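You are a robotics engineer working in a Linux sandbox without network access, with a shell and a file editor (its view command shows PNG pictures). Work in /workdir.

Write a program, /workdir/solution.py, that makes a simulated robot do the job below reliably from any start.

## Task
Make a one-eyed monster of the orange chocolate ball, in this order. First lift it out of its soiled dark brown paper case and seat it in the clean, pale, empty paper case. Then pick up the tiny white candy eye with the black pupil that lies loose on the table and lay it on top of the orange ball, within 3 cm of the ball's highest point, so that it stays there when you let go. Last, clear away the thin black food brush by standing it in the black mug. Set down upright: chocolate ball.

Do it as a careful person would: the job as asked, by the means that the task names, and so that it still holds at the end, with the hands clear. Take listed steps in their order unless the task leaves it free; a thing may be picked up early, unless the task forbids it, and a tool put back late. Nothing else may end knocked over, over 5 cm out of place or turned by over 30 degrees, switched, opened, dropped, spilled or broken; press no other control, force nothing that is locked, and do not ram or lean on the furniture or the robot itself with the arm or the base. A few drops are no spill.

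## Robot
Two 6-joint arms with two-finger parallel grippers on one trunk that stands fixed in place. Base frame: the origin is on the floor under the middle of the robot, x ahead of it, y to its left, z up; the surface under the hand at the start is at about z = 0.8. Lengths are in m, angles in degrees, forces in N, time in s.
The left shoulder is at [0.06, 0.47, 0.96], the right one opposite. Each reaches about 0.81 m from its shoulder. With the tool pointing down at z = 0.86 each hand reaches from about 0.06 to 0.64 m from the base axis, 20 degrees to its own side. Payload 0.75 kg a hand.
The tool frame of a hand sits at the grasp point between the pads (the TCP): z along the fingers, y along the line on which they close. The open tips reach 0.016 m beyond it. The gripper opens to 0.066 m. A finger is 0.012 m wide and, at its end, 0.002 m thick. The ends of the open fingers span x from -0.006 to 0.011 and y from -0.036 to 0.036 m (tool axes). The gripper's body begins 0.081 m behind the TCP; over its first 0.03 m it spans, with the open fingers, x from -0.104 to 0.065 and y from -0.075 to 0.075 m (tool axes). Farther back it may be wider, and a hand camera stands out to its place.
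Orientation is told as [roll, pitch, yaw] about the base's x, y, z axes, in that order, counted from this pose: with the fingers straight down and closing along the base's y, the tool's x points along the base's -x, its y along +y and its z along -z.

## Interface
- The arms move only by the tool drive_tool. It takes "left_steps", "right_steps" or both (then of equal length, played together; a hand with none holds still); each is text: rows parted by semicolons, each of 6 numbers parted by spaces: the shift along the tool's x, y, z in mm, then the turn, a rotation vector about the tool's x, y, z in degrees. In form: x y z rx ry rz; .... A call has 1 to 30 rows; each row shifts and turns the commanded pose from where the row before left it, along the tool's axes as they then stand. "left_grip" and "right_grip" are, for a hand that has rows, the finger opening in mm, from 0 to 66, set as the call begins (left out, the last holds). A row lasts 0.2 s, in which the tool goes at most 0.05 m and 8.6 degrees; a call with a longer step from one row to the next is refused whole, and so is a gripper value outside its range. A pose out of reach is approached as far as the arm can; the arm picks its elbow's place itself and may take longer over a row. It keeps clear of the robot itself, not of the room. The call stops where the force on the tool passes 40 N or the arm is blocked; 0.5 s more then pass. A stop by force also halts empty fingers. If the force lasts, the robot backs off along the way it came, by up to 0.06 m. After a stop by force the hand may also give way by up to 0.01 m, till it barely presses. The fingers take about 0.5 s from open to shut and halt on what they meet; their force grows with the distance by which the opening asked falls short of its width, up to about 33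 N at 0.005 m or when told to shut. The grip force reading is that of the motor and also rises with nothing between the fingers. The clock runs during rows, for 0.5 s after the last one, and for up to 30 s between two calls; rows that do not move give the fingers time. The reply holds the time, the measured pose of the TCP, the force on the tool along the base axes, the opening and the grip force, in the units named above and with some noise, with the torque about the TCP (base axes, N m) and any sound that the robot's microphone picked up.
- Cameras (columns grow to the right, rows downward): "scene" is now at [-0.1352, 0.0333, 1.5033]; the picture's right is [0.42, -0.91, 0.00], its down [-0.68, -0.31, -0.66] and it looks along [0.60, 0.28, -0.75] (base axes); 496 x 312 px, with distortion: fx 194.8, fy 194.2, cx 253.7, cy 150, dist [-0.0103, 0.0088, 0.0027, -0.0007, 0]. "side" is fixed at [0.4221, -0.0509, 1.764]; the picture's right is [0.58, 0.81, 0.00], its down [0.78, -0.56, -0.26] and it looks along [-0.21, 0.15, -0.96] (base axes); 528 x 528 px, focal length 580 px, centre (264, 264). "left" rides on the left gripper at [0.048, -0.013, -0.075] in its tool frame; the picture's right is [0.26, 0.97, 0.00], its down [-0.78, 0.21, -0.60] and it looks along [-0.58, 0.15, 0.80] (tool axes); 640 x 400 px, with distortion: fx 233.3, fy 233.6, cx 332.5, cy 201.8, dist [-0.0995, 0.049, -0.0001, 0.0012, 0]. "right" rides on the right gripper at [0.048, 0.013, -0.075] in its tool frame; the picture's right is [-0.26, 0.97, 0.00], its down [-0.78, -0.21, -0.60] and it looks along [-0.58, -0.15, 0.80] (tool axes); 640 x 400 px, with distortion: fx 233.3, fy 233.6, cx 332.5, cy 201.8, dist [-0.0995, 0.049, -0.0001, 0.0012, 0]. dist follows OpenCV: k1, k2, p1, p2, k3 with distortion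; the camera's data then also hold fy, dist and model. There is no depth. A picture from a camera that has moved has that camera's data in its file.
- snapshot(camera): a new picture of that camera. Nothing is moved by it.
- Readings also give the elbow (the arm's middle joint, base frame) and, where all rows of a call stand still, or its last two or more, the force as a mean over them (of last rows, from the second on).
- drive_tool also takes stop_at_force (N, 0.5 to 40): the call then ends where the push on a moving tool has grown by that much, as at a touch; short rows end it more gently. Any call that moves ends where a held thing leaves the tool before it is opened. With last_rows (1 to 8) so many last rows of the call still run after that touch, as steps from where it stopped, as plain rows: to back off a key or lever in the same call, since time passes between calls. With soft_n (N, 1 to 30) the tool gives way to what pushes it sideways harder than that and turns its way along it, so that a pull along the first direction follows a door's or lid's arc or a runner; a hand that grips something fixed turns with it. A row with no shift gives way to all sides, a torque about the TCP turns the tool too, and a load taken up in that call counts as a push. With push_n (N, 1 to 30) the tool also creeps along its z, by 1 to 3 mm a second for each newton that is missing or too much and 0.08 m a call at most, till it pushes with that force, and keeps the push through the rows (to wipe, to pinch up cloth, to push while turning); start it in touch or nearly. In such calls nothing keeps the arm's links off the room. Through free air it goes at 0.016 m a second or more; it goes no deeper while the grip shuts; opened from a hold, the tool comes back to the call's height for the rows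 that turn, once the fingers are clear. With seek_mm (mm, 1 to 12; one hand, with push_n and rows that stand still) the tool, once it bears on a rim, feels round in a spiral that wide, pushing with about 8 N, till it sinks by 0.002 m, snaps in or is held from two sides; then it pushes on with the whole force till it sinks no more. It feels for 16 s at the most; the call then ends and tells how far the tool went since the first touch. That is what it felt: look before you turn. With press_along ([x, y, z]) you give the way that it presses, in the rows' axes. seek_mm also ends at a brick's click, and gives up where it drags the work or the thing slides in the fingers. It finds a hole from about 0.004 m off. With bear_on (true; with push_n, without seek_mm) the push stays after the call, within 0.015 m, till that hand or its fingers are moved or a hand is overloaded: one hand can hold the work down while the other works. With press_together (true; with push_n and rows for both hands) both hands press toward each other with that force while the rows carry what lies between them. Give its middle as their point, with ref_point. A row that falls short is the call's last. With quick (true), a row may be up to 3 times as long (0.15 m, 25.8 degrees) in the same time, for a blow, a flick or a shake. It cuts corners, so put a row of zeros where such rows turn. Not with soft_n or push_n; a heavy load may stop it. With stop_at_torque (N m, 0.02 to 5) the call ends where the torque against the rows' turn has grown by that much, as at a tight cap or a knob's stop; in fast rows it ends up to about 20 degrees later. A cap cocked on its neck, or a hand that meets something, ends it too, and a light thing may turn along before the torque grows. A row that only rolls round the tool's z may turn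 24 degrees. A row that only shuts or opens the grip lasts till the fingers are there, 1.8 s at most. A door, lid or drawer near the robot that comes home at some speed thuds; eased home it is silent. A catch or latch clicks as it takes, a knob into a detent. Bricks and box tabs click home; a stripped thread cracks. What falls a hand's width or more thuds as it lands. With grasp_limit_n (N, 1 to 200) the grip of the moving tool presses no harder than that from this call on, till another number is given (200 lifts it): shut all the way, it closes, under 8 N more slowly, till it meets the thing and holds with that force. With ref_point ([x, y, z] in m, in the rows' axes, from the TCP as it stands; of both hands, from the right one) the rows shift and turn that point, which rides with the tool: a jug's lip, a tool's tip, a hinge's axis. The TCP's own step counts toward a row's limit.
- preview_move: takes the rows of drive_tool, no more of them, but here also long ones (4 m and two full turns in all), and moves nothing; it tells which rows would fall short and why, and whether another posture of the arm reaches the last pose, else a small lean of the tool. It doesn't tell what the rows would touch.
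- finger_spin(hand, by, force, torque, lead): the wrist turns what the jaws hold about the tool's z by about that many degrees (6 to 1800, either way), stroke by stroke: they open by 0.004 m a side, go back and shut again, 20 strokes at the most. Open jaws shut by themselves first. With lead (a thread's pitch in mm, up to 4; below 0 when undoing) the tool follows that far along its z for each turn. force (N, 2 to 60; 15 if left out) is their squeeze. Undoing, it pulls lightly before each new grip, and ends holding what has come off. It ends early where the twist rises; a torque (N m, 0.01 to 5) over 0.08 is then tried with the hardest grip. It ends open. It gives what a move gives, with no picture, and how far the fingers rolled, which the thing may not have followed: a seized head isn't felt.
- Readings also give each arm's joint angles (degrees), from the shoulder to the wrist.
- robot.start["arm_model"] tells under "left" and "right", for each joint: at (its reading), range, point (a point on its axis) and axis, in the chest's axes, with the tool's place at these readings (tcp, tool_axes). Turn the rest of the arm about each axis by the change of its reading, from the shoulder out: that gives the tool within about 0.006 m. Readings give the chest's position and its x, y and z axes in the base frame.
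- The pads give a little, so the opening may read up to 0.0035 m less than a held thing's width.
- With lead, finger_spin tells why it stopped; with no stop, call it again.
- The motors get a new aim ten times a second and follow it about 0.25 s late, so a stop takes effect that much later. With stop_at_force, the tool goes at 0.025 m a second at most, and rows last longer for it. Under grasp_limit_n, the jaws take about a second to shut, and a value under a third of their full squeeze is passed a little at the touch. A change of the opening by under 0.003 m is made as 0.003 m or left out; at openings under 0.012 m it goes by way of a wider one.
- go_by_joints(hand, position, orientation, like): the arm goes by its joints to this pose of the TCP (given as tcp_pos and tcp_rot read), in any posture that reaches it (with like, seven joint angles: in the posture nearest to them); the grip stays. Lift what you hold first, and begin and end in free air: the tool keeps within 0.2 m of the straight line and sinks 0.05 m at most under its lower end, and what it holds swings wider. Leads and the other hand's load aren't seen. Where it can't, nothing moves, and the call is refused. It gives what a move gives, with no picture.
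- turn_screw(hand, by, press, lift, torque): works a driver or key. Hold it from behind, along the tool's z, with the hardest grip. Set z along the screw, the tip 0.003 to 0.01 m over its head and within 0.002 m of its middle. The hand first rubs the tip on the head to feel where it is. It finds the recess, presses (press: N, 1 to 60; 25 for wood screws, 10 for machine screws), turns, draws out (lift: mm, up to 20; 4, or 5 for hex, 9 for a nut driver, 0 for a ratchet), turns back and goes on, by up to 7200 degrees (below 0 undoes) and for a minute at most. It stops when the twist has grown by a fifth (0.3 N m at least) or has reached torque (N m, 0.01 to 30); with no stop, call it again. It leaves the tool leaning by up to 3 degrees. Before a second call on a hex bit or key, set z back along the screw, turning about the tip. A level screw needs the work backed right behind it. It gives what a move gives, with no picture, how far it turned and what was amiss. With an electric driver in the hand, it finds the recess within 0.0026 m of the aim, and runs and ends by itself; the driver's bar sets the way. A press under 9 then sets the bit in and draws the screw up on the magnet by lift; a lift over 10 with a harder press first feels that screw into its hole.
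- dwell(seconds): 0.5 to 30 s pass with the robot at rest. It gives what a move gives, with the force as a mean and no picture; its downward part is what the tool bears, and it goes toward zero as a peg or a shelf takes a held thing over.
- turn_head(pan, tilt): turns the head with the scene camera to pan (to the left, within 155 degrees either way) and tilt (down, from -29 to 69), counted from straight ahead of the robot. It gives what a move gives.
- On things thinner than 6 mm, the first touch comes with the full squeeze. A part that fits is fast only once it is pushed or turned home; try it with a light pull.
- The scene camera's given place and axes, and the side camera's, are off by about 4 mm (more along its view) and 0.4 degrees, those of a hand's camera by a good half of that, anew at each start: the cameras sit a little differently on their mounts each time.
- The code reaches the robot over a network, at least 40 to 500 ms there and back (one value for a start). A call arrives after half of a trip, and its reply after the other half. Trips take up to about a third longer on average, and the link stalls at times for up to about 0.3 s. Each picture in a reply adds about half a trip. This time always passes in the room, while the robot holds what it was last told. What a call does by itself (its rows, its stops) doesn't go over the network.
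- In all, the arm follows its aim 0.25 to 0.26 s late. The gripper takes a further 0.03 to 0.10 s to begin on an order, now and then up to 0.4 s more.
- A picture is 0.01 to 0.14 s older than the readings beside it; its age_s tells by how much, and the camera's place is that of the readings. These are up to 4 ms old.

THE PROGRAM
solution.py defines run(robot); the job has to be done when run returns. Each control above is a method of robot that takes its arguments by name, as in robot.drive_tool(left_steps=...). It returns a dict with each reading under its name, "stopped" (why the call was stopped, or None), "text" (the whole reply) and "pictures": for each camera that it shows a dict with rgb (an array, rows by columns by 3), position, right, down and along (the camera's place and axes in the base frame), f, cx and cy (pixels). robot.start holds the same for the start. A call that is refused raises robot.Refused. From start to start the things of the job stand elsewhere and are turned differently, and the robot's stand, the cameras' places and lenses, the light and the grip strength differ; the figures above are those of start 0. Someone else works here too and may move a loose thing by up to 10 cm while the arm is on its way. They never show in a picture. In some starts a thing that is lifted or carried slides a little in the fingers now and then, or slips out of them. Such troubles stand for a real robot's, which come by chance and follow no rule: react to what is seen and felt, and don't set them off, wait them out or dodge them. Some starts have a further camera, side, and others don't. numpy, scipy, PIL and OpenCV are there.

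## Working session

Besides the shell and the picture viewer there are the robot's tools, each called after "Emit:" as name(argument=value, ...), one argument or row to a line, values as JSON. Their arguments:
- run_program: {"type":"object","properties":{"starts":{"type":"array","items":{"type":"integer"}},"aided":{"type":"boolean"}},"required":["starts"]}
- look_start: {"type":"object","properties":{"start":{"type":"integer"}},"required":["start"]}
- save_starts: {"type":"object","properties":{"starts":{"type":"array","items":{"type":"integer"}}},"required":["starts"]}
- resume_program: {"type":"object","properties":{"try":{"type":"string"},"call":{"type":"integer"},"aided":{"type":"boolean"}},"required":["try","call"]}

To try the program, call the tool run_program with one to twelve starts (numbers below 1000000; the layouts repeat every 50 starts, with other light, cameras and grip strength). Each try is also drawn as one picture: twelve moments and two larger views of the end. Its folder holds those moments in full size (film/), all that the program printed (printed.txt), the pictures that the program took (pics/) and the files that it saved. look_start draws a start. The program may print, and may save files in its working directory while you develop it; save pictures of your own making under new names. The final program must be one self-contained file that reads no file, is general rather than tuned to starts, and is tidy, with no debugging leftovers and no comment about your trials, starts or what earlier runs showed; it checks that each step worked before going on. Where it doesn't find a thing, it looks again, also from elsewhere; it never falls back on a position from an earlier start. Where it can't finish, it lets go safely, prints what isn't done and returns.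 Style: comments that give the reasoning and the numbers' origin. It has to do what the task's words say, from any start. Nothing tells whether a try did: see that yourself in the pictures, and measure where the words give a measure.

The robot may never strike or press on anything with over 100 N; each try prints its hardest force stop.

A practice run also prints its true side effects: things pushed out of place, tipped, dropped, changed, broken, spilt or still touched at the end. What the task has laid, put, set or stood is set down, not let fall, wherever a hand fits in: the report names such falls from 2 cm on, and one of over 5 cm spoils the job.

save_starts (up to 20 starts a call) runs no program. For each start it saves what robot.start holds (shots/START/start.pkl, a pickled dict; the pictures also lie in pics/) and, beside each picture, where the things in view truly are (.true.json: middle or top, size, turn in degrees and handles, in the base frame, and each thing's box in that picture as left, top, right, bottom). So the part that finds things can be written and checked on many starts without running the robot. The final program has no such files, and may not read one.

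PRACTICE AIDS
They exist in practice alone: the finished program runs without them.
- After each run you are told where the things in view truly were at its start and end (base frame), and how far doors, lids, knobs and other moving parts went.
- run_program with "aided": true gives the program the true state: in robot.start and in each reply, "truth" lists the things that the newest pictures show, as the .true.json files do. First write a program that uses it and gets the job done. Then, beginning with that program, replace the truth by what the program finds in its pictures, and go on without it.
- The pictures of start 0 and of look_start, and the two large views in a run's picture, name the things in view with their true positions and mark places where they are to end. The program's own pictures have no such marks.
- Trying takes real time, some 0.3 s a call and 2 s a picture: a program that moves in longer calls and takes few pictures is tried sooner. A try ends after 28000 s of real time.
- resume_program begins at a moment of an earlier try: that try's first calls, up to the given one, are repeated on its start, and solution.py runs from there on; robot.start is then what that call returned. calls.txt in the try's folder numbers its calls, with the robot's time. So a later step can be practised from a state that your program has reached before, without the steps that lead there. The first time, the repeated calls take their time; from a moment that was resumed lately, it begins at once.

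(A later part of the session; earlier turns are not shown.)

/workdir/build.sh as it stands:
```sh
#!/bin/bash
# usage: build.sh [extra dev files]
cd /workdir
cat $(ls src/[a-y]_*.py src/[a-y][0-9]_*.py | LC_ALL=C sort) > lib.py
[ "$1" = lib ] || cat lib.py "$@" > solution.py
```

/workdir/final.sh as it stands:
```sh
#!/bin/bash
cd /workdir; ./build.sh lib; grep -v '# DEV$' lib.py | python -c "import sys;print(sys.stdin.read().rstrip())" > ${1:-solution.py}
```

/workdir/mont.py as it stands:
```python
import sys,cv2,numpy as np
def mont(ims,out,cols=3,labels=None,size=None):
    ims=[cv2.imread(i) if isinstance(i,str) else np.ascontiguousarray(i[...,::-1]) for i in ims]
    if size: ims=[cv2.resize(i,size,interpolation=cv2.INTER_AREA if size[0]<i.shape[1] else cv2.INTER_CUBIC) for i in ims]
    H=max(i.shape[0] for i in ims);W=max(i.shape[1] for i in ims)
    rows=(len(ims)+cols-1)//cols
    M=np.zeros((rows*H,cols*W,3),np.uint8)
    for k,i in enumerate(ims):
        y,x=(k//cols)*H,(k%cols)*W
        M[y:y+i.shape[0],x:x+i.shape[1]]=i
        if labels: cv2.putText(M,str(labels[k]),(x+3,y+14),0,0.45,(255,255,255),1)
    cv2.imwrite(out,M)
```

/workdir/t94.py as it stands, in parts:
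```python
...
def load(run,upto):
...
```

```bash
cd /workdir && cat > t99.py <<'E'
import pickle,sys,numpy as np
for run in ['043_start133','052_start1','053_start13','056_start154','063_start208']:
    start,log=pickle.load(open(f'runs/{run}/log.pkl','rb'))
    for i,(n,kw,r) in enumerate(log):
        if isinstance(r,dict) and r.get('stopped') and 'passed its limit' in r['stopped']:
            side='left' if 'left_steps' in kw else 'right'
            print(run,i+1,r['stopped'][:40])
            for j in range(i-5,i+2):
                n,kw,r=log[j]
                if n!='drive_tool': print('   ',j+1,n); continue
                s=kw.get(side+'_steps','')
                rows=np.array([[float(v) for v in x.split()] for x in s.split(';')]) if s else np.zeros((1,6))
                print('   ',j+1,len(rows),np.round(rows.sum(0),1),{k:v for k,v in kw.items() if 'steps' not in k},'F',r[side+'_contact_force'],'pos',r[side+'_tcp_pos'],'rot',r[side+'_tcp_rot'],'op',r[side+'_opening'],r[side+'_finger_force'], r[side+'_joint angles'][3])
E
python t99.py | cut -c1-260
```

```text
043_start133 57 stopped in row 4 (right hand): the force
    52 16 [-38.9  37.9   3.2  -1.7   0.   -3.2] {} F [-17.6, -29.9, -3.4] pos [0.3981, 0.1061, 0.8976] rot [2.6, -25.3, 57.3] op 0.0605 12.8 33.5
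    53 snapshot
    54 6 [14.  -1.7 27.4  0.1  0.3  0.2] {} F [4.7, 6.3, 5.2] pos [0.3972, 0.1063, 0.869] rot [2.6, -25.5, 57.1] op 0.0605 12.7 38.5
    55 4 [-3.6 -3.2 -3.7  0.1 -0.4  0.2] {} F [-18.0, -29.7, -1.7] pos [0.3995, 0.1063, 0.8714] rot [2.7, -25.3, 57.2] op 0.0605 12.9 37.0
    56 snapshot
    57 4 [-13.2   4.5 -20.8  -0.2  -2.6  -0.3] {} F [-12.3, -20.3, -3.7] pos [0.3981, 0.1057, 0.8665] rot [2.7, -25.3, 57.2] op 0.0605 12.6 38.6
    58 3 [0. 0. 0. 0. 0. 0.] {} F [-13.1, -20.8, -2.5] pos [0.3985, 0.1058, 0.868] rot [2.7, -25.3, 57.2] op 0.0605 12.5 38.3
052_start1 585 stopped in row 8 (left hand): the force 
    580 snapshot
    581 12 [ 18.    7.3  -0.1 -11.   -0.3 -43.2] {} F [-4.2, 4.6, 1.3] pos [0.4745, 0.0904, 0.9045] rot [2.9, -10.7, -2.5] op 0.024 0.0 56.6
    582 snapshot
    583 15 [ 11.2   8.5  -8.9 -11.7  -3.9 -79.7] {} F [-24.4, 27.2, -5.6] pos [0.4569, 0.0819, 0.9064] rot [-0.3, -12.6, 78.4] op 0.024 0.1 31.9
    584 snapshot
    585 30 [-13.6   3.3 -19.1  23.6   4.1 188.6] {} F [-7.3, 8.1, -3.3] pos [0.4637, 0.0818, 0.9332] rot [1.8, -5.7, 47.9] op 0.024 0.0 35.1
    586 go_by_joints
052_start1 683 stopped in row 4 (left hand): the force 
    678 snapshot
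    679 7 [  6.    4.   -2.   -3.5  -0.2 -13.7] {} F [-17.7, 18.9, -2.7] pos [0.4749, 0.0903, 0.905] rot [2.7, -10.7, -2.8] op 0.024 0.1 56.5
    680 snapshot
    681 15 [ 14.3  10.5  -4.1 -12.2  -3.3 -79.6] {} F [-24.1, 27.6, -4.9] pos [0.4549, 0.0824, 0.9048] rot [-0.5, -12.5, 78.3] op 0.024 0.1 34.5
    682 snapshot
    683 27 [-18.1 -17.5  11.   19.9   7.1 159.1] {} F [-24.0, 27.0, -6.0] pos [0.4566, 0.0831, 0.9224] rot [-1.5, -11.4, 76.8] op 0.024 0.1 35.1
    684 go_by_joints
052_start1 685 stopped in row 3 (left hand): the force 
    680 snapshot
    681 15 [ 14.3  10.5  -4.1 -12.2  -3.3 -79.6] {} F [-24.1, 27.6, -4.9] pos [0.4549, 0.0824, 0.9048] rot [-0.5, -12.5, 78.3] op 0.024 0.1 34.5
    682 snapshot
    683 27 [-18.1 -17.5  11.   19.9   7.1 159.1] {} F [-24.0, 27.0, -6.0] pos [0.4566, 0.0831, 0.9224] rot [-1.5, -11.4, 76.8] op 0.024 0.1 35.1
    684 go_by_joints
    685 25 [-109.4  297.  -109.1    3.4    8.3   78.4] {} F [-23.4, 25.4, -7.6] pos [0.4574, 0.0872, 0.9359] rot [-2.3, -10.5, 76.2] op 0.024 0.1 37.5
    686 go_by_joints
052_start1 795 stopped in row 3 (left hand): the force 
    790 snapshot
    791 11 [-23.8   3.8   6.8  -5.   15.3 -14.1] {} F [-19.6, 19.5, -3.5] pos [0.481, 0.0856, 0.9036] rot [3.0, -9.4, -32.7] op 0.024 0.0 57.0
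    792 snapshot
    793 20 [  16.8   12.3   -5.   -15.8   -3.9 -109.4] {} F [-23.9, 27.2, -5.0] pos [0.4548, 0.082, 0.9045] rot [-0.4, -12.6, 78.5] op 0.024 0.1 34.1
    794 snapshot
    795 30 [  1.8   3.3 -18.   25.3   4.1 159. ] {} F [-2.3, 4.2, 3.6] pos [0.4556, 0.0805, 0.9205] rot [-1.5, -11.4, 77.0] op 0.024 0.1 34.6
    796 go_by_joints
052_start1 797 stopped in row 3 (left hand): the force 
    792 snapshot
    793 20 [  16.8   12.3   -5.   -15.8   -3.9 -109.4] {} F [-23.9, 27.2, -5.0] pos [0.4548, 0.082, 0.9045] rot [-0.4, -12.6, 78.5] op 0.024 0.1 34.1
    794 snapshot
    795 30 [  1.8   3.3 -18.   25.3   4.1 159. ] {} F [-2.3, 4.2, 3.6] pos [0.4556, 0.0805, 0.9205] rot [-1.5, -11.4, 77.0] op 0.024 0.1 34.6
    796 go_by_joints
    797 26 [-109.6  297.2 -109.     3.3    8.4   78.8] {} F [-22.5, 25.5, -6.8] pos [0.4569, 0.0861, 0.9343] rot [-2.1, -10.4, 75.7] op 0.024 0.1 37.6
    798 go_by_joints
052_start1 833 stopped in row 4 (left hand): the force 
    828 snapshot
    829 12 [-27.2   1.1   2.4  -8.   14.1 -23.2] {} F [-20.1, 9.3, -2.5] pos [0.5919, 0.255, 0.9081] rot [3.0, -10.0, -2.7] op 0.024 0.0 54.3
    830 snapshot
    831 15 [ 16.6   9.5  -5.1 -13.5  -2.7 -79.4] {} F [-30.6, 17.0, -5.1] pos [0.5731, 0.2475, 0.9087] rot [0.6, -12.8, 78.1] op 0.024 0.0 38.0
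    832 snapshot
    833 18 [ 67.9   3.9 -94.7  14.7   1.3  81.6] {} F [-30.2, 15.3, -6.2] pos [0.5721, 0.2447, 0.9231] rot [-0.9, -12.3, 76.2] op 0.024 0.0 39.8
    834 go_by_joints
052_start1 943 stopped in row 4 (left hand): the force 
    938 snapshot
    939 17 [ 52.   -8.6 -12.9 -23.2 -13.3 -70.8] {} F [2.8, -4.0, 5.8] pos [0.4424, 0.0761, 0.9027] rot [2.0, -27.2, 27.3] op 0.024 0.1 60.7
    940 snapshot
    941 17 [-26.1  -3.9   2.7 -13.8  11.1 -49.9] {} F [-7.8, 8.9, 0.9] pos [0.4544, 0.0817, 0.9058] rot [-0.3, -12.4, 78.2] op 0.024 0.0 34.2
    942 snapshot
    943 27 [-14.6 -14.6  10.9  20.    6.9 159.5] {} F [-0.1, 0.1, 2.9] pos [0.4561, 0.0794, 0.9278] rot [-2.1, -10.5, 76.3] op 0.024 0.0 35.0
    944 go_by_joints
052_start1 1049 stopped in row 6 (left hand): the force 
    1044 snapshot
    1045 11 [ 11.6   7.4  -3.5  -8.7  -2.1 -49.6] {} F [-27.9, 14.8, -3.7] pos [0.5733, 0.2495, 0.9103] rot [0.4, -12.5, 78.3] op 0.024 0.1 38.7
    1046 snapshot
    1047 11 [182.5  85.6 -35.9   0.8   0.4  -0.2] {} F [-24.2, 27.4, -5.5] pos [0.4566, 0.0807, 0.9052] rot [-0.5, -12.5, 78.3] op 0.024 0.0 32.2
    1048 snapshot
    1049 27 [-15.4 -17.3   8.2  19.8   6.8 159.3] {} F [-4.4, 6.8, -2.6] pos [0.4626, 0.0778, 0.9331] rot [-0.4, -9.3, 60.2] op 0.024 0.0 33.3
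    1050 go_by_joints
052_start1 1161 stopped in row 3 (left hand): the force 
    1156 snapshot
    1157 12 [ 17.3   8.    0.1 -11.2  -0.4 -43. ] {} F [2.7, -2.5, 6.2] pos [0.4727, 0.0907, 0.9046] rot [2.6, -10.9, -2.6] op 0.024 0.0 57.7
    1158 snapshot
    1159 15 [ 11.4   7.9  -8.  -11.8  -4.  -79.8] {} F [-19.0, 21.8, -3.1] pos [0.4552, 0.0826, 0.9036] rot [-0.4, -12.7, 78.4] op 0.024 0.1 33.8
    1160 snapshot
    1161 30 [-25.6   7.1 -44.9  21.6   4.3 187.2] {} F [-8.7, 11.4, -1.4] pos [0.4564, 0.0806, 0.9265] rot [-1.8, -10.9, 76.6] op 0.024 0.0 34.4
    1162 go_by_joints
052_start1 1281 stopped in row 4 (left hand): the force 
    1276 snapshot
    1277 13 [221.9 -19.2 -37.1   8.8   4.   49.6] {} F [5.1, -5.5, 6.9] pos [0.4642, 0.0892, 0.9052] rot [2.1, -11.9, 27.6] op 0.024 0.1 52.0
    1278 snapshot
    1279 13 [  7.1   3.4  -8.3  -6.9  -2.5 -50.4] {} F [-23.9, 27.3, -4.1] pos [0.4544, 0.0817, 0.9055] rot [-0.5, -12.5, 78.3] op 0.024 0.1 34.4
    1280 snapshot
    1281 30 [-13.3   6.5 -16.6  23.8   4.4 188.2] {} F [6.3, -5.4, 5.7] pos [0.4558, 0.0811, 0.9299] rot [-1.7, -10.4, 75.4] op 0.024 0.1 35.5
    1282 go_by_joints
052_start1 1403 stopped in row 3 (left hand): the force 
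    1398 snapshot
    1399 14 [ 14.2   6.7 -10.3 -13.2  -3.3 -79.5] {} F [-25.9, 14.5, -4.1] pos [0.5752, 0.25, 0.909] rot [0.5, -12.5, 78.1] op 0.024 0.0 37.6
    1400 snapshot
    1401 11 [184.4  85.9 -36.4   0.8   0.5  -0.2] {} F [-22.6, 26.3, -4.7] pos [0.454, 0.0813, 0.9051] rot [-0.5, -12.5, 78.4] op 0.024 0.2 34.4
    1402 snapshot
    1403 30 [  0.4   3.7 -20.   25.5   4.1 159. ] {} F [2.2, -2.1, 3.5] pos [0.4553, 0.0804, 0.9251] rot [-2.1, -10.8, 77.1] op 0.024 0.1 36.0
    1404 go_by_joints
052_start1 1499 stopped in row 6 (left hand): the force 
    1494 snapshot
    1495 12 [ 18.2   7.7  -0.4 -11.1  -0.1 -42.9] {} F [-4.3, 5.0, 2.5] pos [0.474, 0.0902, 0.9023] rot [3.1, -10.8, -2.9] op 0.024 0.1 56.9
    1496 snapshot
    1497 15 [ 10.9   7.7  -9.2 -11.8  -3.9 -79.8] {} F [-22.9, 26.9, -5.7] pos [0.4549, 0.0813, 0.9073] rot [-0.4, -12.5, 78.1] op 0.024 0.0 33.3
    1498 snapshot
    1499 27 [-17.5 -17.4   9.9  20.1   6.7 159. ] {} F [-9.9, 12.3, -4.0] pos [0.4612, 0.0797, 0.9345] rot [-0.2, -9.3, 60.9] op 0.024 0.1 34.3
    1500 go_by_joints
052_start1 1611 stopped in row 3 (left hand): the force 
    1606 snapshot
    1607 16 [ 16.1 -27.3  -7.  -30.4   1.  -68.3] {} F [0.2, 0.9, 4.6] pos [0.4456, 0.0894, 0.9012] rot [3.3, -25.9, -3.7] op 0.024 0.0 79.2
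    1608 snapshot
    1609 22 [-23.8  -0.4   0.8 -22.4   6.7 -79. ] {} F [-23.5, 25.3, -4.8] pos [0.4528, 0.0818, 0.9056] rot [-0.5, -12.5, 78.4] op 0.024 0.1 35.3
    1610 snapshot
    1611 30 [-11.9   8.6 -17.4  24.1   4.7 188.3] {} F [7.3, -6.9, 7.8] pos [0.4528, 0.0818, 0.9205] rot [-1.6, -11.2, 76.7] op 0.024 0.0 37.5
    1612 go_by_joints
052_start1 1737 stopped in row 7 (left hand): the force 
    1732 snapshot
    1733 11 [ 11.1   6.6  -3.8  -8.7  -2.  -49.6] {} F [-30.5, 16.6, -4.0] pos [0.5731, 0.2482, 0.9082] rot [0.5, -12.5, 78.3] op 0.024 0.2 38.7
    1734 snapshot
    1735 11 [182.1  85.6 -36.2   0.8   0.5  -0.2] {} F [-10.4, 11.6, 1.1] pos [0.4546, 0.0797, 0.9096] rot [-0.7, -12.3, 78.6] op 0.024 0.1 32.5
    1736 snapshot
    1737 27 [-15.3 -14.8   8.4  19.7   6.6 159.4] {} F [-22.0, 24.6, -6.6] pos [0.4606, 0.0764, 0.9371] rot [0.6, -8.1, 53.9] op 0.024 0.0 33.3
    1738 go_by_joints
052_start1 1739 stopped in row 3 (left hand): the force 
    1734 snapshot
    1735 11 [182.1  85.6 -36.2   0.8   0.5  -0.2] {} F [-10.4, 11.6, 1.1] pos [0.4546, 0.0797, 0.9096] rot [-0.7, -12.3, 78.6] op 0.024 0.1 32.5
    1736 snapshot
    1737 27 [-15.3 -14.8   8.4  19.7   6.6 159.4] {} F [-22.0, 24.6, -6.6] pos [0.4606, 0.0764, 0.9371] rot [0.6, -8.1, 53.9] op 0.024 0.0 33.3
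    1738 go_by_joints
    1739 25 [ -41.1  349.2 -109.6    2.5    6.    55.9] {} F [-23.4, 24.9, -8.6] pos [0.4615, 0.0784, 0.9497] rot [-0.7, -7.9, 53.2] op 0.024 0.0 34.8
    1740 go_by_joints
053_start13 128 stopped in row 1 (right hand): the force
    123 3 [14.9  0.4 23.5 -0.   2.4 -0. ] {} F [0.9, -1.3, 3.9] pos [0.4438, -0.0111, 0.8187] rot [-0.9, -18.7, 50.6] op 0.0241 0.0 66.6
    124 3 [ 0.6  0.1  1.9 -0.  -0.  -0. ] {} F [1.5, 0.3, 7.5] pos [0.4437, -0.0116, 0.8164] rot [-0.9, -18.5, 50.5] op 0.0241 0.1 66.7
    125 3 [ 0.6  0.1  1.9 -0.  -0.  -0. ] {} F [0.9, 0.1, 10.2] pos [0.4437, -0.0115, 0.8164] rot [-0.9, -18.5, 50.6] op 0.024 0.0 66.7
    126 2 [-0.3 -0.  -0.9  0.   0.   0. ] {} F [0.9, 0.0, 9.8] pos [0.4437, -0.0115, 0.8163] rot [-0.9, -18.5, 50.6] op 0.024 0.1 66.7
    127 snapshot
    128 4 [0. 0. 0. 0. 0. 0.] {'right_grip': 0, 'grasp_limit_n': 8} F [2.8, 2.3, -2.2] pos [0.4418, -0.0087, 0.8185] rot [-0.7, -18.9, 50.6] op 0.0082 0.4 66.7
    129 11 [-34.9  -1.1 -72.3   0.1  -3.4   0.1] {} F [-2.1, -2.4, -8.9] pos [0.4429, -0.0073, 0.8773] rot [-0.8, -20.0, 50.6] op 0.0083 0.1 64.2
056_start154 79 stopped in row 1 (left hand): the force 
    74 3 [ 0.4 -0.1  2.   0.   0.   0. ] {} F [2.0, -3.0, 4.6] pos [0.3221, -0.0174, 0.819] rot [3.4, -10.8, -67.5] op 0.0236 0.1 73.7
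    75 3 [ 0.4 -0.1  2.   0.   0.   0. ] {} F [2.0, -4.1, 8.5] pos [0.322, -0.0176, 0.8178] rot [3.4, -10.9, -67.5] op 0.0236 0.0 73.8
    76 3 [ 0.4 -0.1  2.   0.   0.   0. ] {} F [1.1, -1.7, 10.4] pos [0.322, -0.0176, 0.8178] rot [3.4, -10.9, -67.5] op 0.0234 0.0 73.8
    77 2 [-0.3  0.1 -1.8 -0.  -0.  -0. ] {} F [0.9, 0.4, 9.7] pos [0.322, -0.0176, 0.8178] rot [3.4, -10.9, -67.5] op 0.0236 0.0 73.8
    78 snapshot
    79 4 [0. 0. 0. 0. 0. 0.] {'left_grip': 0, 'grasp_limit_n': 8} F [-1.1, 1.3, 1.6] pos [0.3227, -0.0174, 0.8193] rot [3.0, -11.1, -67.0] op 0.008 9.2 73.8
    80 go_by_joints
063_start208 82 stopped in row 2 (right hand): the force
    77 3 [ 0.3 -0.   2.   0.  -0.   0. ] {} F [1.8, 2.2, 6.7] pos [0.2991, -0.1413, 0.8185] rot [-0.3, -10.1, 56.9] op 0.0244 0.0 114.6
    78 3 [ 0.3 -0.   2.   0.  -0.   0. ] {} F [-1.4, -0.5, 11.8] pos [0.299, -0.1411, 0.8175] rot [-0.3, -10.1, 56.9] op 0.0245 0.3 114.6
    79 3 [ 0.4 -0.   2.   0.  -0.   0. ] {} F [-2.2, -2.6, 18.6] pos [0.2991, -0.1411, 0.8175] rot [-0.3, -10.1, 56.9] op 0.0245 0.1 114.7
    80 2 [-0.4  0.  -2.  -0.   0.  -0. ] {} F [-0.2, 0.3, 12.2] pos [0.2991, -0.1411, 0.8175] rot [-0.3, -10.1, 56.9] op 0.0244 0.1 114.7
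    81 snapshot
    82 4 [0. 0. 0. 0. 0. 0.] {'right_grip': 0, 'grasp_limit_n': 8} F [-1.8, -1.2, 2.7] pos [0.3005, -0.141, 0.8205] rot [-0.4, -10.4, 56.7] op 0.0 4.3 114.6
    83 11 [-22.1  -0.9 -61.6   0.1  -2.7  -0. ] {} F [1.0, 0.1, -10.6] pos [0.3026, -0.1388, 0.8708] rot [-0.7, -11.2, 57.1] op 0.0 4.1 111.9
```

```bash
cd /workdir && ./final.sh && cmp solution.py final_v4.py.bak && echo same
```

```text
same
```

Emit:
run_program(
  starts=[40,41,42,43,44,45,46,47,48,49],
)

```text
start 40: the program ran to its end; ended at 226 s after 125 calls; force stops 0; side effects: none; picture: runs/069_start40/film.png
truly, at the start (base frame, m): chocolate bomb middle [0.43, -0.09, 0.833], turned -90.0 degrees; paper case middle [0.391, 0.011, 0.814], turned -1.0 degrees; candy eye middle [0.254, -0.019, 0.802], turned 117.0 degrees; food brush middle [0.292, 0.17, 0.803], turned -155.0 degrees; mug middle [0.435, 0.21, 0.847], turned -98.0 degrees; soiled paper case middle [0.43, -0.09, 0.814], turned -90.0 degrees; left eye of the bomb middle [0.656, 0.06, 0.866], turned -79.0 degrees; right eye of the bomb middle [0.663, 0.044, 0.866], turned -116.0 degrees; skeleton hand ornament middle [0.648, 0.218, 0.821], turned -90.0 degrees; chocolate bomb with eyes middle [0.662, 0.053, 0.833], turned -90.0 degrees; paper case of the bomb with eyes middle [0.662, 0.05, 0.815], turned -70.0 degrees
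truly, at the end (base frame, m): chocolate bomb middle [0.389, 0.008, 0.833], turned -81.0 degrees; paper case middle [0.391, 0.011, 0.814], turned -1.0 degrees; candy eye middle [0.391, 0.01, 0.867], turned 130.0 degrees; food brush middle [0.45, 0.245, 0.875], turned -124.0 degrees; mug middle [0.435, 0.21, 0.847], turned -98.0 degrees; round piping nozzle middle [0.522, -0.394, 0.814], turned -4.0 degrees; round-tip piping bag middle [0.519, -0.488, 0.82]; soiled paper case middle [0.43, -0.09, 0.814], turned -90.0 degrees; grass piping nozzle middle [0.601, -0.394, 0.814], turned -177.0 degrees; candle remote middle [0.58, 0.57, 0.807], turned -90.0 degrees; grass-tip piping bag middle [0.602, -0.488, 0.821]; right table drawer middle [0.471, -0.27, 0.683], slid to 0.0 (shut 0.0, open 0.36); left table drawer middle [0.471, 0.37, 0.683], slid to 0.0 (shut 0.0, open 0.36); sponge middle [0.545, 0.72, 0.816]
truly, parts that move: right table drawer slides from 0 (shut) to 360 (open) mm: 0 at the start, 0 to 0 on the way, 0 at the end; left table drawer slides from 0 (shut) to 360 (open) mm: 0 at the start, 0 to 0 on the way, 0 at the end; remote off button slides from 0 (shut) to 2 (open) mm: -0 at the start, -0 to -0 on the way, -0 at the end; remote on button slides from 0 (shut) to 2 (open) mm: -0 at the start, -0 to -0 on the way, -0 at the end; string lights switch slides from -12 (shut) to 0 (open) mm: -0 at the start, -0 to -0 on the way, -0 at the end
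All done.

start 41: the program ran to its end; ended at 1452 s after 568 calls; force stops 0; side effects: candy eye was dropped, not set down; picture: runs/069_start41/film.png
truly, at the start (base frame, m): chocolate bomb middle [0.48, -0.04, 0.833], turned -90.0 degrees; paper case middle [0.48, 0.1, 0.814], turned -90.0 degrees; food brush middle [0.349, 0.139, 0.803], turned -33.0 degrees; mug middle [0.42, 0.365, 0.847], turned 85.0 degrees; soiled paper case middle [0.48, -0.04, 0.814], turned -90.0 degrees
truly, at the end (base frame, m): chocolate bomb middle [0.465, 0.081, 0.833], turned -96.0 degrees; paper case middle [0.466, 0.079, 0.814], turned -103.0 degrees; food brush middle [0.349, 0.139, 0.803], turned -33.0 degrees; mug middle [0.42, 0.365, 0.847], turned 85.0 degrees; round piping nozzle middle [0.572, -0.344, 0.814], turned -4.0 degrees; round-tip piping bag middle [0.569, -0.438, 0.82]; grass piping nozzle middle [0.651, -0.344, 0.814], turned -177.0 degrees; grass-tip piping bag middle [0.652, -0.438, 0.821]; left table drawer middle [0.521, 0.42, 0.683], slid to 0.0 (shut 0.0, open 0.36)
truly, parts that move: left table drawer slides from 0 (shut) to 360 (open) mm: 0 at the start, 0 to 0 on the way, 0 at the end; right table drawer slides from 0 (shut) to 360 (open) mm: 0 at the start, 0 to 0 on the way, 0 at the end; remote off button slides from 0 (shut) to 2 (open) mm: -0 at the start, -0 to -0 on the way, -0 at the end; remote on button slides from 0 (shut) to 2 (open) mm: -0 at the start, -0 to -0 on the way, -0 at the end; dial turns from 0 (shut) to 355 (open) degrees: 0 at the start, 0 to 0 on the way, 0 at the end
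Trouble: the eye isn't where it was
Trouble: the left arm was stopped: stopped in row 20 (left hand): the held thing left the tool; the commanded pose is now the measured one
Giving up: the eye is nowhere to be seen
Giving up: the eye is nowhere to be seen
Not done: laying the eye on the ball; standing the brush in the mug

start 42: the program ran to its end; ended at 492 s after 245 calls; force stops 0; side effects: none; picture: runs/069_start42/film.png
truly, at the start (base frame, m): chocolate bomb middle [0.43, -0.09, 0.833], turned -90.0 degrees; paper case middle [0.396, 0.059, 0.814], turned -93.0 degrees; candy eye middle [0.459, 0.071, 0.802], turned 101.0 degrees; food brush middle [0.317, 0.224, 0.803], turned 116.0 degrees; mug middle [0.44, 0.288, 0.847], turned 85.0 degrees; soiled paper case middle [0.43, -0.09, 0.814], turned -90.0 degrees; left eye of the bomb middle [0.656, 0.059, 0.866], turned -79.0 degrees; right eye of the bomb middle [0.663, 0.043, 0.866], turned -116.0 degrees
truly, at the end (base frame, m): chocolate bomb middle [0.396, 0.059, 0.833], turned -78.0 degrees; paper case middle [0.396, 0.059, 0.814], turned -93.0 degrees; candy eye middle [0.396, 0.059, 0.867], turned 75.0 degrees; food brush middle [0.454, 0.254, 0.876], turned 142.0 degrees; mug middle [0.44, 0.288, 0.847], turned 85.0 degrees; round piping nozzle middle [0.522, -0.394, 0.814], turned -4.0 degrees; round-tip piping bag middle [0.519, -0.488, 0.82]; soiled paper case middle [0.43, -0.09, 0.814], turned -90.0 degrees; grass piping nozzle middle [0.601, -0.394, 0.814], turned -177.0 degrees; candle remote middle [0.58, 0.57, 0.807], turned -90.0 degrees; grass-tip piping bag middle [0.602, -0.488, 0.821]; right table drawer middle [0.471, -0.27, 0.683],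 slid to 0.0 (shut 0.0, open 0.36); left table drawer middle [0.471, 0.37, 0.683], slid to 0.0 (shut 0.0, open 0.36); sponge middle [0.545, 0.72, 0.816]
truly, parts that move: right table drawer slides from 0 (shut) to 360 (open) mm: 0 at the start, 0 to 0 on the way, 0 at the end; left table drawer slides from 0 (shut) to 360 (open) mm: 0 at the start, 0 to 0 on the way, 0 at the end; remote on button slides from 0 (shut) to 2 (open) mm: -0 at the start, -0 to -0 on the way, -0 at the end; remote off button slides from 0 (shut) to 2 (open) mm: -0 at the start, -0 to -0 on the way, -0 at the end; string lights switch slides from -12 (shut) to 0 (open) mm: -0 at the start, -0 to -0 on the way, -0 at the end
Trouble: the eye may have stood on its edge
Trouble: the eye may have stood on its edge
All done.

start 43: the program ran to its end; ended at 319 s after 170 calls; force stops 0; side effects: none; picture: runs/069_start43/film.png
truly, at the start (base frame, m): chocolate bomb middle [0.43, -0.04, 0.833], turned -90.0 degrees; paper case middle [0.408, 0.14, 0.814], turned -68.0 degrees; candy eye middle [0.261, -0.027, 0.802], turned 29.0 degrees; food brush middle [0.306, 0.115, 0.803], turned -114.0 degrees; mug middle [0.414, 0.294, 0.847], turned -55.0 degrees; soiled paper case middle [0.43, -0.04, 0.814], turned -90.0 degrees
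truly, at the end (base frame, m): chocolate bomb middle [0.409, 0.138, 0.833], turned -70.0 degrees; paper case middle [0.408, 0.14, 0.814], turned -68.0 degrees; candy eye middle [0.409, 0.14, 0.867], turned 135.0 degrees; food brush middle [0.402, 0.322, 0.87], turned -87.0 degrees; mug middle [0.414, 0.294, 0.847], turned -55.0 degrees; round piping nozzle middle [0.522, -0.344, 0.814], turned -4.0 degrees; round-tip piping bag middle [0.519, -0.438, 0.82]; grass piping nozzle middle [0.601, -0.344, 0.814], turned -177.0 degrees; grass-tip piping bag middle [0.602, -0.438, 0.821]; candle remote middle [0.58, 0.62, 0.807], turned -90.0 degrees; left table drawer middle [0.471, 0.42, 0.683], slid to 0.0 (shut 0.0, open 0.36); soiled paper case middle [0.43, -0.04, 0.814], turned -90.0 degrees; right table drawer middle [0.471, -0.22, 0.683], slid to 0.0 (shut 0.0, open 0.36)
truly, parts that move: right table drawer slides from 0 (shut) to 360 (open) mm: 0 at the start, 0 to 0 on the way, 0 at the end; remote off button slides from 0 (shut) to 2 (open) mm: -0 at the start, -0 to -0 on the way, -0 at the end; left table drawer slides from 0 (shut) to 360 (open) mm: 0 at the start, 0 to 0 on the way, 0 at the end; remote on button slides from 0 (shut) to 2 (open) mm: -0 at the start, -0 to -0 on the way, -0 at the end
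Trouble: the left arm was stopped: stopped in row 17 (left hand): the held thing left the tool; the commanded pose is now the measured one
All done.

start 44: the program ran to its end; ended at 241 s after 139 calls; force stops 0; side effects: none; picture: runs/069_start44/film.png
truly, at the start (base frame, m): chocolate bomb middle [0.43, -0.14, 0.833], turned -90.0 degrees; paper case middle [0.401, -0.011, 0.814], turned 180.0 degrees; candy eye middle [0.303, -0.06, 0.802], turned -107.0 degrees; food brush middle [0.348, 0.063, 0.803], turned 177.0 degrees; mug middle [0.397, 0.264, 0.847], turned -165.0 degrees; soiled paper case middle [0.43, -0.14, 0.814], turned -90.0 degrees; right eye of the bomb middle [0.663, -0.007, 0.866], turned -116.0 degrees; left eye of the bomb middle [0.655, 0.01, 0.866], turned -79.0 degrees; short flameless candle middle [0.698, -0.238, 0.875], turned -50.0 degrees; round piping nozzle middle [0.522, -0.444, 0.814], turned -4.0 degrees
truly, at the end (base frame, m): chocolate bomb middle [0.402, -0.011, 0.833], turned -78.0 degrees; paper case middle [0.402, -0.011, 0.814], turned 180.0 degrees; candy eye middle [0.401, -0.011, 0.867], turned -114.0 degrees; food brush middle [0.421, 0.28, 0.869], turned 72.0 degrees; mug middle [0.397, 0.264, 0.847], turned -165.0 degrees; round piping nozzle middle [0.522, -0.444, 0.814], turned -4.0 degrees; soiled paper case middle [0.43, -0.14, 0.814], turned -90.0 degrees; round-tip piping bag middle [0.519, -0.538, 0.82]; candle remote middle [0.58, 0.52, 0.807], turned -90.0 degrees; grass piping nozzle middle [0.601, -0.444, 0.814], turned -177.0 degrees; sponge middle [0.545, 0.67, 0.816]; right table drawer middle [0.471, -0.32, 0.683], slid to 0.0 (shut 0.0, open 0.36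); grass-tip piping bag middle [0.602, -0.538, 0.821]; left table drawer middle [0.471, 0.32, 0.683], slid to 0.0 (shut 0.0, open 0.36); short flameless candle middle [0.698, -0.238, 0.875], turned -50.0 degrees
truly, parts that move: right table drawer slides from 0 (shut) to 360 (open) mm: 0 at the start, 0 to 0 on the way, 0 at the end; left table drawer slides from 0 (shut) to 360 (open) mm: 0 at the start, 0 to 0 on the way, 0 at the end; remote off button slides from 0 (shut) to 2 (open) mm: -0 at the start, -0 to -0 on the way, -0 at the end; dial turns from 0 (shut) to 355 (open) degrees: 0 at the start, 0 to 0 on the way, 0 at the end; remote on button slides from 0 (shut) to 2 (open) mm: -0 at the start, -0 to -0 on the way, -0 at the end; string lights switch slides from -12 (shut) to 0 (open) mm: -0 at the start, -0 to -0 on the way, -0 at the end
All done.

start 45: the program ran to its end; ended at 253 s after 133 calls; force stops 0; side effects: none; picture: runs/069_start45/film.png
truly, at the start (base frame, m): chocolate bomb middle [0.43, -0.09, 0.833], turned -90.0 degrees; paper case middle [0.308, 0.01, 0.814], turned -17.0 degrees; candy eye middle [0.285, 0.101, 0.802], turned 73.0 degrees; food brush middle [0.381, 0.116, 0.803], turned 0.0 degrees; mug middle [0.436, 0.224, 0.847], turned -88.0 degrees; soiled paper case middle [0.43, -0.09, 0.814], turned -90.0 degrees; left eye of the bomb middle [0.655, 0.06, 0.866], turned -79.0 degrees
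truly, at the end (base frame, m): chocolate bomb middle [0.307, 0.012, 0.833], turned -74.0 degrees; paper case middle [0.308, 0.01, 0.814], turned -17.0 degrees; candy eye middle [0.309, 0.007, 0.867], turned 111.0 degrees; food brush middle [0.442, 0.26, 0.874], turned -115.0 degrees; mug middle [0.436, 0.224, 0.847], turned -88.0 degrees; round piping nozzle middle [0.522, -0.394, 0.814], turned -4.0 degrees; round-tip piping bag middle [0.519, -0.488, 0.82]; soiled paper case middle [0.43, -0.09, 0.814], turned -90.0 degrees; remote off button middle [0.566, 0.57, 0.815], slid to -0.0 (shut 0.0, open 0.002); grass piping nozzle middle [0.601, -0.394, 0.814], turned -177.0 degrees; candle remote middle [0.58, 0.57, 0.807], turned -90.0 degrees; grass-tip piping bag middle [0.602, -0.488, 0.821]; right table drawer middle [0.471, -0.27, 0.683], slid to 0.0 (shut 0.0, open 0.36); left table drawer middle [0.471, 0.37, 0.683], slid to 0.0 (shut 0.0, open 0.36); sponge middle [0.545, 0.72, 0.816]
truly, parts that move: right table drawer slides from 0 (shut) to 360 (open) mm: 0 at the start, 0 to 0 on the way, 0 at the end; remote off button slides from 0 (shut) to 2 (open) mm: -0 at the start, -0 to -0 on the way, -0 at the end; left table drawer slides from 0 (shut) to 360 (open) mm: 0 at the start, 0 to 0 on the way, 0 at the end; remote on button slides from 0 (shut) to 2 (open) mm: -0 at the start, -0 to -0 on the way, -0 at the end; string lights switch slides from -12 (shut) to 0 (open) mm: -0 at the start, -0 to -0 on the way, -0 at the end
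All done.

start 46: the program ran to its end; ended at 250 s after 130 calls; force stops 0; side effects: none; picture: runs/069_start46/film.png
truly, at the start (base frame, m): chocolate bomb middle [0.43, -0.09, 0.833], turned -90.0 degrees; paper case middle [0.403, 0.045, 0.814], turned -62.0 degrees; food brush middle [0.301, 0.166, 0.803], turned -73.0 degrees; mug middle [0.422, 0.227, 0.847], turned 76.0 degrees; soiled paper case middle [0.43, -0.09, 0.814], turned -90.0 degrees; left eye of the bomb middle [0.655, 0.06, 0.866], turned -79.0 degrees
truly, at the end (base frame, m): chocolate bomb middle [0.402, 0.044, 0.833], turned -80.0 degrees; paper case middle [0.403, 0.045, 0.814], turned -62.0 degrees; candy eye middle [0.402, 0.046, 0.867], turned -112.0 degrees; food brush middle [0.423, 0.231, 0.875], turned -107.0 degrees; mug middle [0.422, 0.227, 0.847], turned 76.0 degrees; round piping nozzle middle [0.522, -0.394, 0.814], turned -4.0 degrees; round-tip piping bag middle [0.519, -0.488, 0.82]; soiled paper case middle [0.43, -0.09, 0.814], turned -90.0 degrees; grass piping nozzle middle [0.601, -0.394, 0.814], turned -177.0 degrees; candle remote middle [0.58, 0.57, 0.807], turned -90.0 degrees; grass-tip piping bag middle [0.602, -0.488, 0.821]; right table drawer middle [0.471, -0.27, 0.683], slid to 0.0 (shut 0.0, open 0.36); left table drawer middle [0.471, 0.37, 0.683], slid to 0.0 (shut 0.0, open 0.36); sponge middle [0.545, 0.72, 0.816]
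truly, parts that move: right table drawer slides from 0 (shut) to 360 (open) mm: 0 at the start, 0 to 0 on the way, 0 at the end; left table drawer slides from 0 (shut) to 360 (open) mm: 0 at the start, 0 to 0 on the way, 0 at the end; remote on button slides from 0 (shut) to 2 (open) mm: -0 at the start, -0 to -0 on the way, -0 at the end; remote off button slides from 0 (shut) to 2 (open) mm: -0 at the start, -0 to -0 on the way, -0 at the end; string lights switch slides from -12 (shut) to 0 (open) mm: -0 at the start, -0 to -0 on the way, -0 at the end
All done.

start 47: the program ran to its end; ended at 250 s after 129 calls; force stops 0; side effects: none; picture: runs/069_start47/film.png
truly, at the start (base frame, m): chocolate bomb middle [0.43, -0.09, 0.833], turned -90.0 degrees; paper case middle [0.397, 0.04, 0.814], turned 41.0 degrees; candy eye middle [0.244, 0.028, 0.802], turned 18.0 degrees; food brush middle [0.272, 0.202, 0.803], turned -71.0 degrees; mug middle [0.415, 0.252, 0.847], turned 21.0 degrees; soiled paper case middle [0.43, -0.09, 0.814], turned -90.0 degrees; left eye of the bomb middle [0.655, 0.06, 0.866], turned -79.0 degrees; skeleton hand ornament middle [0.648, 0.218, 0.821], turned -90.0 degrees; right eye of the bomb middle [0.663, 0.044, 0.866], turned -116.0 degrees
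truly, at the end (base frame, m): chocolate bomb middle [0.4, 0.039, 0.833], turned -79.0 degrees; paper case middle [0.397, 0.04, 0.814], turned 41.0 degrees; candy eye middle [0.402, 0.035, 0.867], turned 29.0 degrees; food brush middle [0.405, 0.267, 0.875], turned -107.0 degrees; mug middle [0.415, 0.252, 0.847], turned 21.0 degrees; round piping nozzle middle [0.522, -0.394, 0.814], turned -4.0 degrees; round-tip piping bag middle [0.519, -0.488, 0.82]; soiled paper case middle [0.43, -0.09, 0.814], turned -90.0 degrees; grass piping nozzle middle [0.601, -0.394, 0.814], turned -177.0 degrees; candle remote middle [0.58, 0.57, 0.807], turned -90.0 degrees; grass-tip piping bag middle [0.602, -0.488, 0.821]; right table drawer middle [0.471, -0.27, 0.683], slid to 0.0 (shut 0.0, open 0.36); left table drawer middle [0.471, 0.37, 0.683], slid to 0.0 (shut 0.0, open 0.36); sponge middle [0.545, 0.72, 0.816]
truly, parts that move: right table drawer slides from 0 (shut) to 360 (open) mm: 0 at the start, 0 to 0 on the way, 0 at the end; left table drawer slides from 0 (shut) to 360 (open) mm: 0 at the start, 0 to 0 on the way, 0 at the end; remote off button slides from 0 (shut) to 2 (open) mm: -0 at the start, -0 to -0 on the way, -0 at the end; remote on button slides from 0 (shut) to 2 (open) mm: -0 at the start, -0 to -0 on the way, -0 at the end; string lights switch slides from -12 (shut) to 0 (open) mm: -0 at the start, -0 to -0 on the way, -0 at the end
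All done.

start 48: the program ran to its end; ended at 282 s after 152 calls; force stops 0; side effects: none; picture: runs/069_start48/film.png
truly, at the start (base frame, m): chocolate bomb middle [0.48, -0.14, 0.833], turned -90.0 degrees; paper case middle [0.466, -0.003, 0.814], turned 101.0 degrees; candy eye middle [0.351, -0.015, 0.802], turned 34.0 degrees; food brush middle [0.341, 0.122, 0.803], turned 52.0 degrees; mug middle [0.457, 0.153, 0.847], turned -91.0 degrees; soiled paper case middle [0.48, -0.14, 0.814], turned -90.0 degrees
truly, at the end (base frame, m): chocolate bomb middle [0.467, -0.002, 0.833], turned -79.0 degrees; paper case middle [0.466, -0.003, 0.814], turned 101.0 degrees; candy eye middle [0.47, -0.002, 0.867], turned 20.0 degrees; food brush middle [0.466, 0.152, 0.874], turned 114.0 degrees; mug middle [0.457, 0.153, 0.847], turned -91.0 degrees; soiled paper case middle [0.48, -0.14, 0.814], turned -90.0 degrees; round piping nozzle middle [0.572, -0.444, 0.814], turned -4.0 degrees; round-tip piping bag middle [0.569, -0.538, 0.82]; candle remote middle [0.63, 0.52, 0.807], turned -90.0 degrees; sponge middle [0.595, 0.67, 0.816]; right table drawer middle [0.521, -0.32, 0.683], slid to 0.0 (shut 0.0, open 0.36); grass piping nozzle middle [0.651, -0.444, 0.814], turned -177.0 degrees
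truly, parts that move: right table drawer slides from 0 (shut) to 360 (open) mm: 0 at the start, 0 to 0 on the way, 0 at the end; remote off button slides from 0 (shut) to 2 (open) mm: -0 at the start, -0 to -0 on the way, -0 at the end; left table drawer slides from 0 (shut) to 360 (open) mm: 0 at the start, 0 to 0 on the way, 0 at the end; dial turns from 0 (shut) to 355 (open) degrees: 0 at the start, 0 to 0 on the way, 0 at the end; remote on button slides from 0 (shut) to 2 (open) mm: -0 at the start, -0 to -0 on the way, -0 at the end; string lights switch slides from -12 (shut) to 0 (open) mm: -0 at the start, -0 to -0 on the way, -0 at the end
Trouble: the eye isn't where it was
All done.

start 49: the program ran to its end; ended at 260 s after 136 calls; force stops 0; side effects: none; picture: runs/069_start49/film.png
truly, at the start (base frame, m): chocolate bomb middle [0.43, -0.04, 0.833], turned -90.0 degrees; paper case middle [0.386, 0.069, 0.814], turned 139.0 degrees; candy eye middle [0.349, -0.039, 0.802], turned 3.0 degrees; food brush middle [0.289, 0.223, 0.803], turned -77.0 degrees; mug middle [0.39, 0.243, 0.847], turned 92.0 degrees; soiled paper case middle [0.43, -0.04, 0.814], turned -90.0 degrees; left eye of the bomb middle [0.655, 0.11, 0.866], turned -79.0 degrees; right eye of the bomb middle [0.663, 0.094, 0.866], turned -116.0 degrees; skeleton hand ornament middle [0.648, 0.268, 0.821], turned -90.0 degrees; chocolate bomb with eyes middle [0.661, 0.103, 0.833], turned -90.0 degrees; paper case of the bomb with eyes middle [0.662, 0.1, 0.815], turned -70.0 degrees
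truly, at the end (base frame, m): chocolate bomb middle [0.387, 0.067, 0.833], turned -80.0 degrees; paper case middle [0.386, 0.069, 0.814], turned 139.0 degrees; candy eye middle [0.387, 0.067, 0.867], turned 13.0 degrees; food brush middle [0.399, 0.245, 0.875], turned -113.0 degrees; mug middle [0.39, 0.243, 0.847], turned 92.0 degrees; round piping nozzle middle [0.522, -0.344, 0.814], turned -4.0 degrees; round-tip piping bag middle [0.519, -0.438, 0.82]; grass piping nozzle middle [0.601, -0.344, 0.814], turned -177.0 degrees; grass-tip piping bag middle [0.602, -0.438, 0.821]; candle remote middle [0.58, 0.62, 0.807], turned -90.0 degrees; soiled paper case middle [0.43, -0.04, 0.814], turned -90.0 degrees; left table drawer middle [0.471, 0.42, 0.683], slid to 0.0 (shut 0.0, open 0.36); right table drawer middle [0.471, -0.22, 0.683], slid to 0.0 (shut 0.0, open 0.36)
truly, parts that move: right table drawer slides from 0 (shut) to 360 (open) mm: 0 at the start, 0 to 0 on the way, 0 at the end; left table drawer slides from 0 (shut) to 360 (open) mm: 0 at the start, 0 to 0 on the way, 0 at the end; remote on button slides from 0 (shut) to 2 (open) mm: -0 at the start, -0 to -0 on the way, -0 at the end; remote off button slides from 0 (shut) to 2 (open) mm: -0 at the start, -0 to -0 on the way, -0 at the end
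All done.
```

View /workdir/runs/069_start41/film.png

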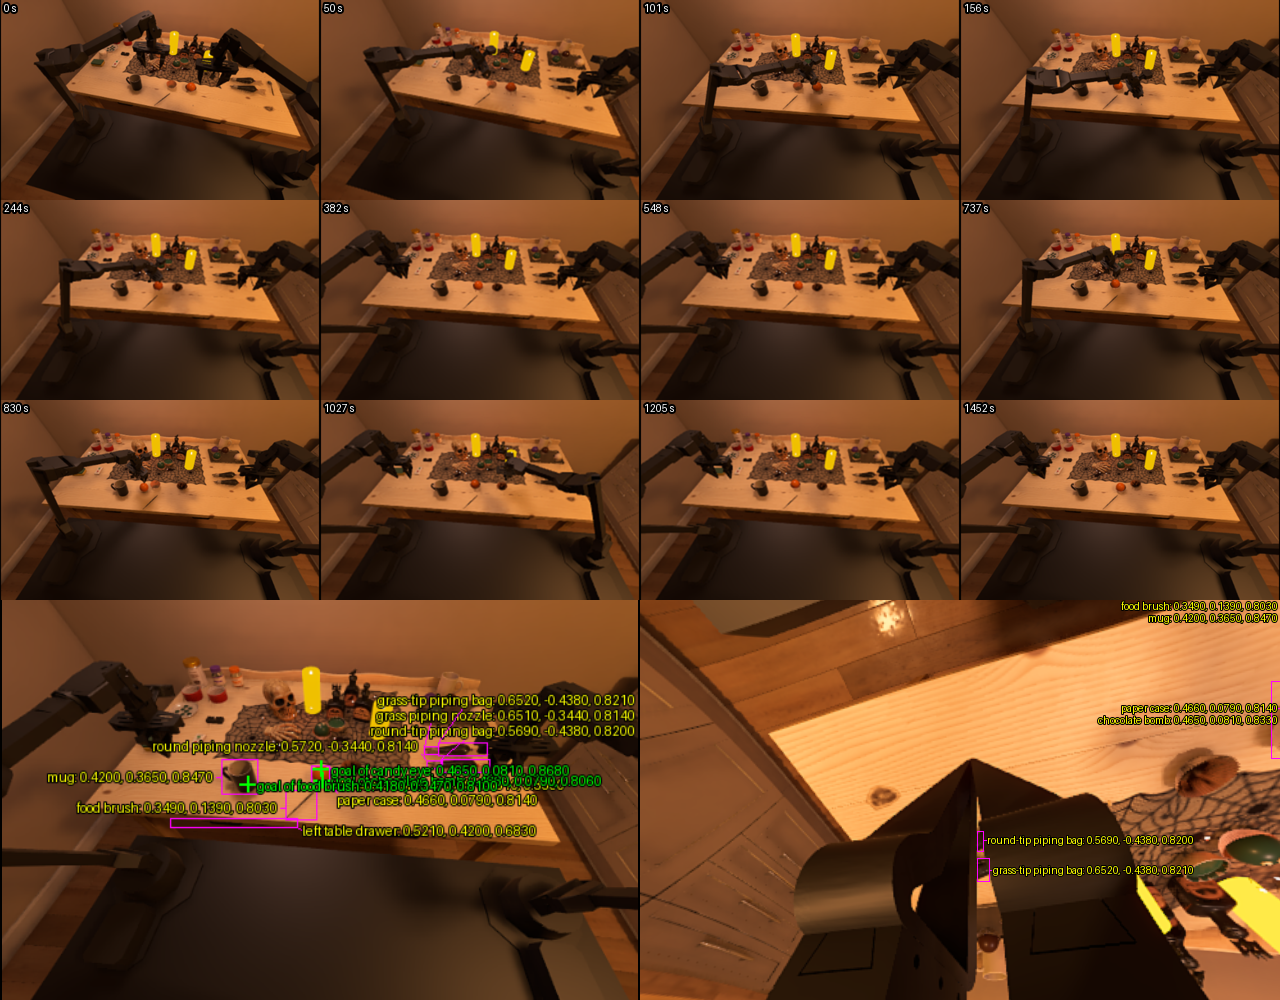

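```bash
cd /workdir && cat pw.py && ls runs/069_start41/pics | grep png | tr '\n' ' ' | cut -c1-1500; echo; sed -n 60,125p runs/069_start41/calls.txt | awk '{printf "%s:%s:%s ", $1,$2,substr($4,1,4)}'
```

```text
# pw.py cols width RUN:n,n,a-b ... : montage of logged pictures of several runs
import sys,pickle,numpy as np
from mont import mont
ims=[];lab=[]
for a in sys.argv[3:]:
    run,ns=a.split(':'); start,log=pickle.load(open(f'runs/{run}/log.pkl','rb'))
    for p in ns.split(','):
        for n in range(int(p.split('-')[0]),int(p.split('-')[-1])+1):
            if n<=len(log) and log[n-1][0]=='snapshot':
                ims.append(list(log[n-1][2]['pictures'].values())[0]['rgb']); lab.append(run.split('start')[1]+':%d'%n)
w=int(sys.argv[2]); mont(ims,'pics/a.png',int(sys.argv[1]),labels=lab,size=(w,w*5//8))
000_left.png 000_right.png 000_scene.png 000_side.png 005_right.png 007_right.png 010_right.png 012_right.png 015_right.png 017_right.png 021_right.png 025_left.png 027_left.png 030_left.png 032_left.png 035_left.png 037_left.png 040_left.png 044_scene.png 047_left.png 048_scene.png 050_left.png 051_scene.png 053_left.png 065_left.png 069_left.png 076_left.png 078_left.png 082_left.png 083_scene.png 085_left.png 087_left.png 088_scene.png 090_left.png 100_left.png 110_right.png 112_right.png 116_left.png 117_scene.png 119_left.png 121_left.png 122_scene.png 125_left.png 134_left.png 147_left.png 149_left.png 153_right.png 155_right.png 159_left.png 163_right.png 166_left.png 168_left.png 171_left.png 173_left.png 175_left.png 177_left.png 179_left.png 182_left.png 184_left.png 186_left.png 190_right.png 192_right.png 195_left.png 199_right.png 201_right.png 204_left.png 208_right.png 211_left.png 213_left.png 216_left.png 218_left.png 220_left.png 223_right.png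 227_left.png 230_right.png 232_right.png 234_right.png 236_right.png 240_right.png 242_right.png 245_left.png 247_left.png 249_left.png 253_left.png 256_right.png 258_right.png 261_left.png 265_right.png 267_right.png 279_left.png 281_left.png 284_right.png 288_left.png 291_right.png 293_right.png 307_right.png 310_left.png 312_left.png 316_right.png 319_left.png 321_left.png 324_right.png 328_left.png 331_left.png 332_scene.png 335_left.png 356_left.png 358_left.png 360_left.png 362_left.png 365_left.png 367_left.png 

60:138.6:snap 61:142.1:driv 62:142.4:snap 63:146.4:driv 64:148.2:driv 65:148.7:snap 66:149.2:snap 67:151.9:driv 68:152.2:snap 69:155.6:driv 70:155.9:snap 71:156.5:snap 72:160.3:driv 73:160.6:snap 74:162.4:driv 75:164.1:driv 76:165.7:driv 77:167.4:driv 78:169.5:driv 79:170.9:driv 80:172.4:driv 81:173.6:driv 82:174.0:snap 83:177.2:driv 84:179.5:driv 85:182.6:driv 86:183.7:go_b 87:189.5:driv 88:190.6:go_b 89:194.4:driv 90:194.8:snap 91:198.7:driv 92:199.1:snap 93:204.8:driv 94:208.9:driv 95:209.2:snap 96:209.9:snap 97:212.6:driv 98:212.9:snap 99:216.4:driv 100:216.7:snap 101:217.3:snap 102:221.1:driv 103:222.8:driv 104:223.0:snap 105:224.8:driv 106:226.4:driv 107:228.1:driv 108:229.9:driv 109:231.3:driv 110:232.9:driv 111:234.1:driv 112:234.4:snap 113:237.6:driv 114:238.9:driv 115:243.9:driv 116:245.3:driv 117:247.6:driv 118:250.7:driv 119:251.7:go_b 120:256.2:driv 121:257.3:go_b 122:262.3:driv 123:262.7:snap 124:265.6:driv 125:265.9:snap 
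```

```bash
cd /workdir && cat > pf.py <<'E'
# pf.py cols width RUN first last [skip scene] : montage of a try's saved pictures
import sys,glob,os,cv2
from mont import mont
run,a,b=sys.argv[3],int(sys.argv[4]),int(sys.argv[5])
fs=[f for f in sorted(glob.glob(f'runs/{run}/pics/*.png'),key=lambda f:int(os.path.basename(f).split('_')[0])) if a<=int(os.path.basename(f).split('_')[0])<=b and 'scene' not in f]
w=int(sys.argv[2]); mont([cv2.imread(f)[...,::-1] for f in fs],'pics/a.png',int(sys.argv[1]),labels=[os.path.basename(f)[:-4] for f in fs],size=(w,w*5//8))
print(len(fs))
E
python pf.py 3 520 069_start41 85 155
```

```text
15
```

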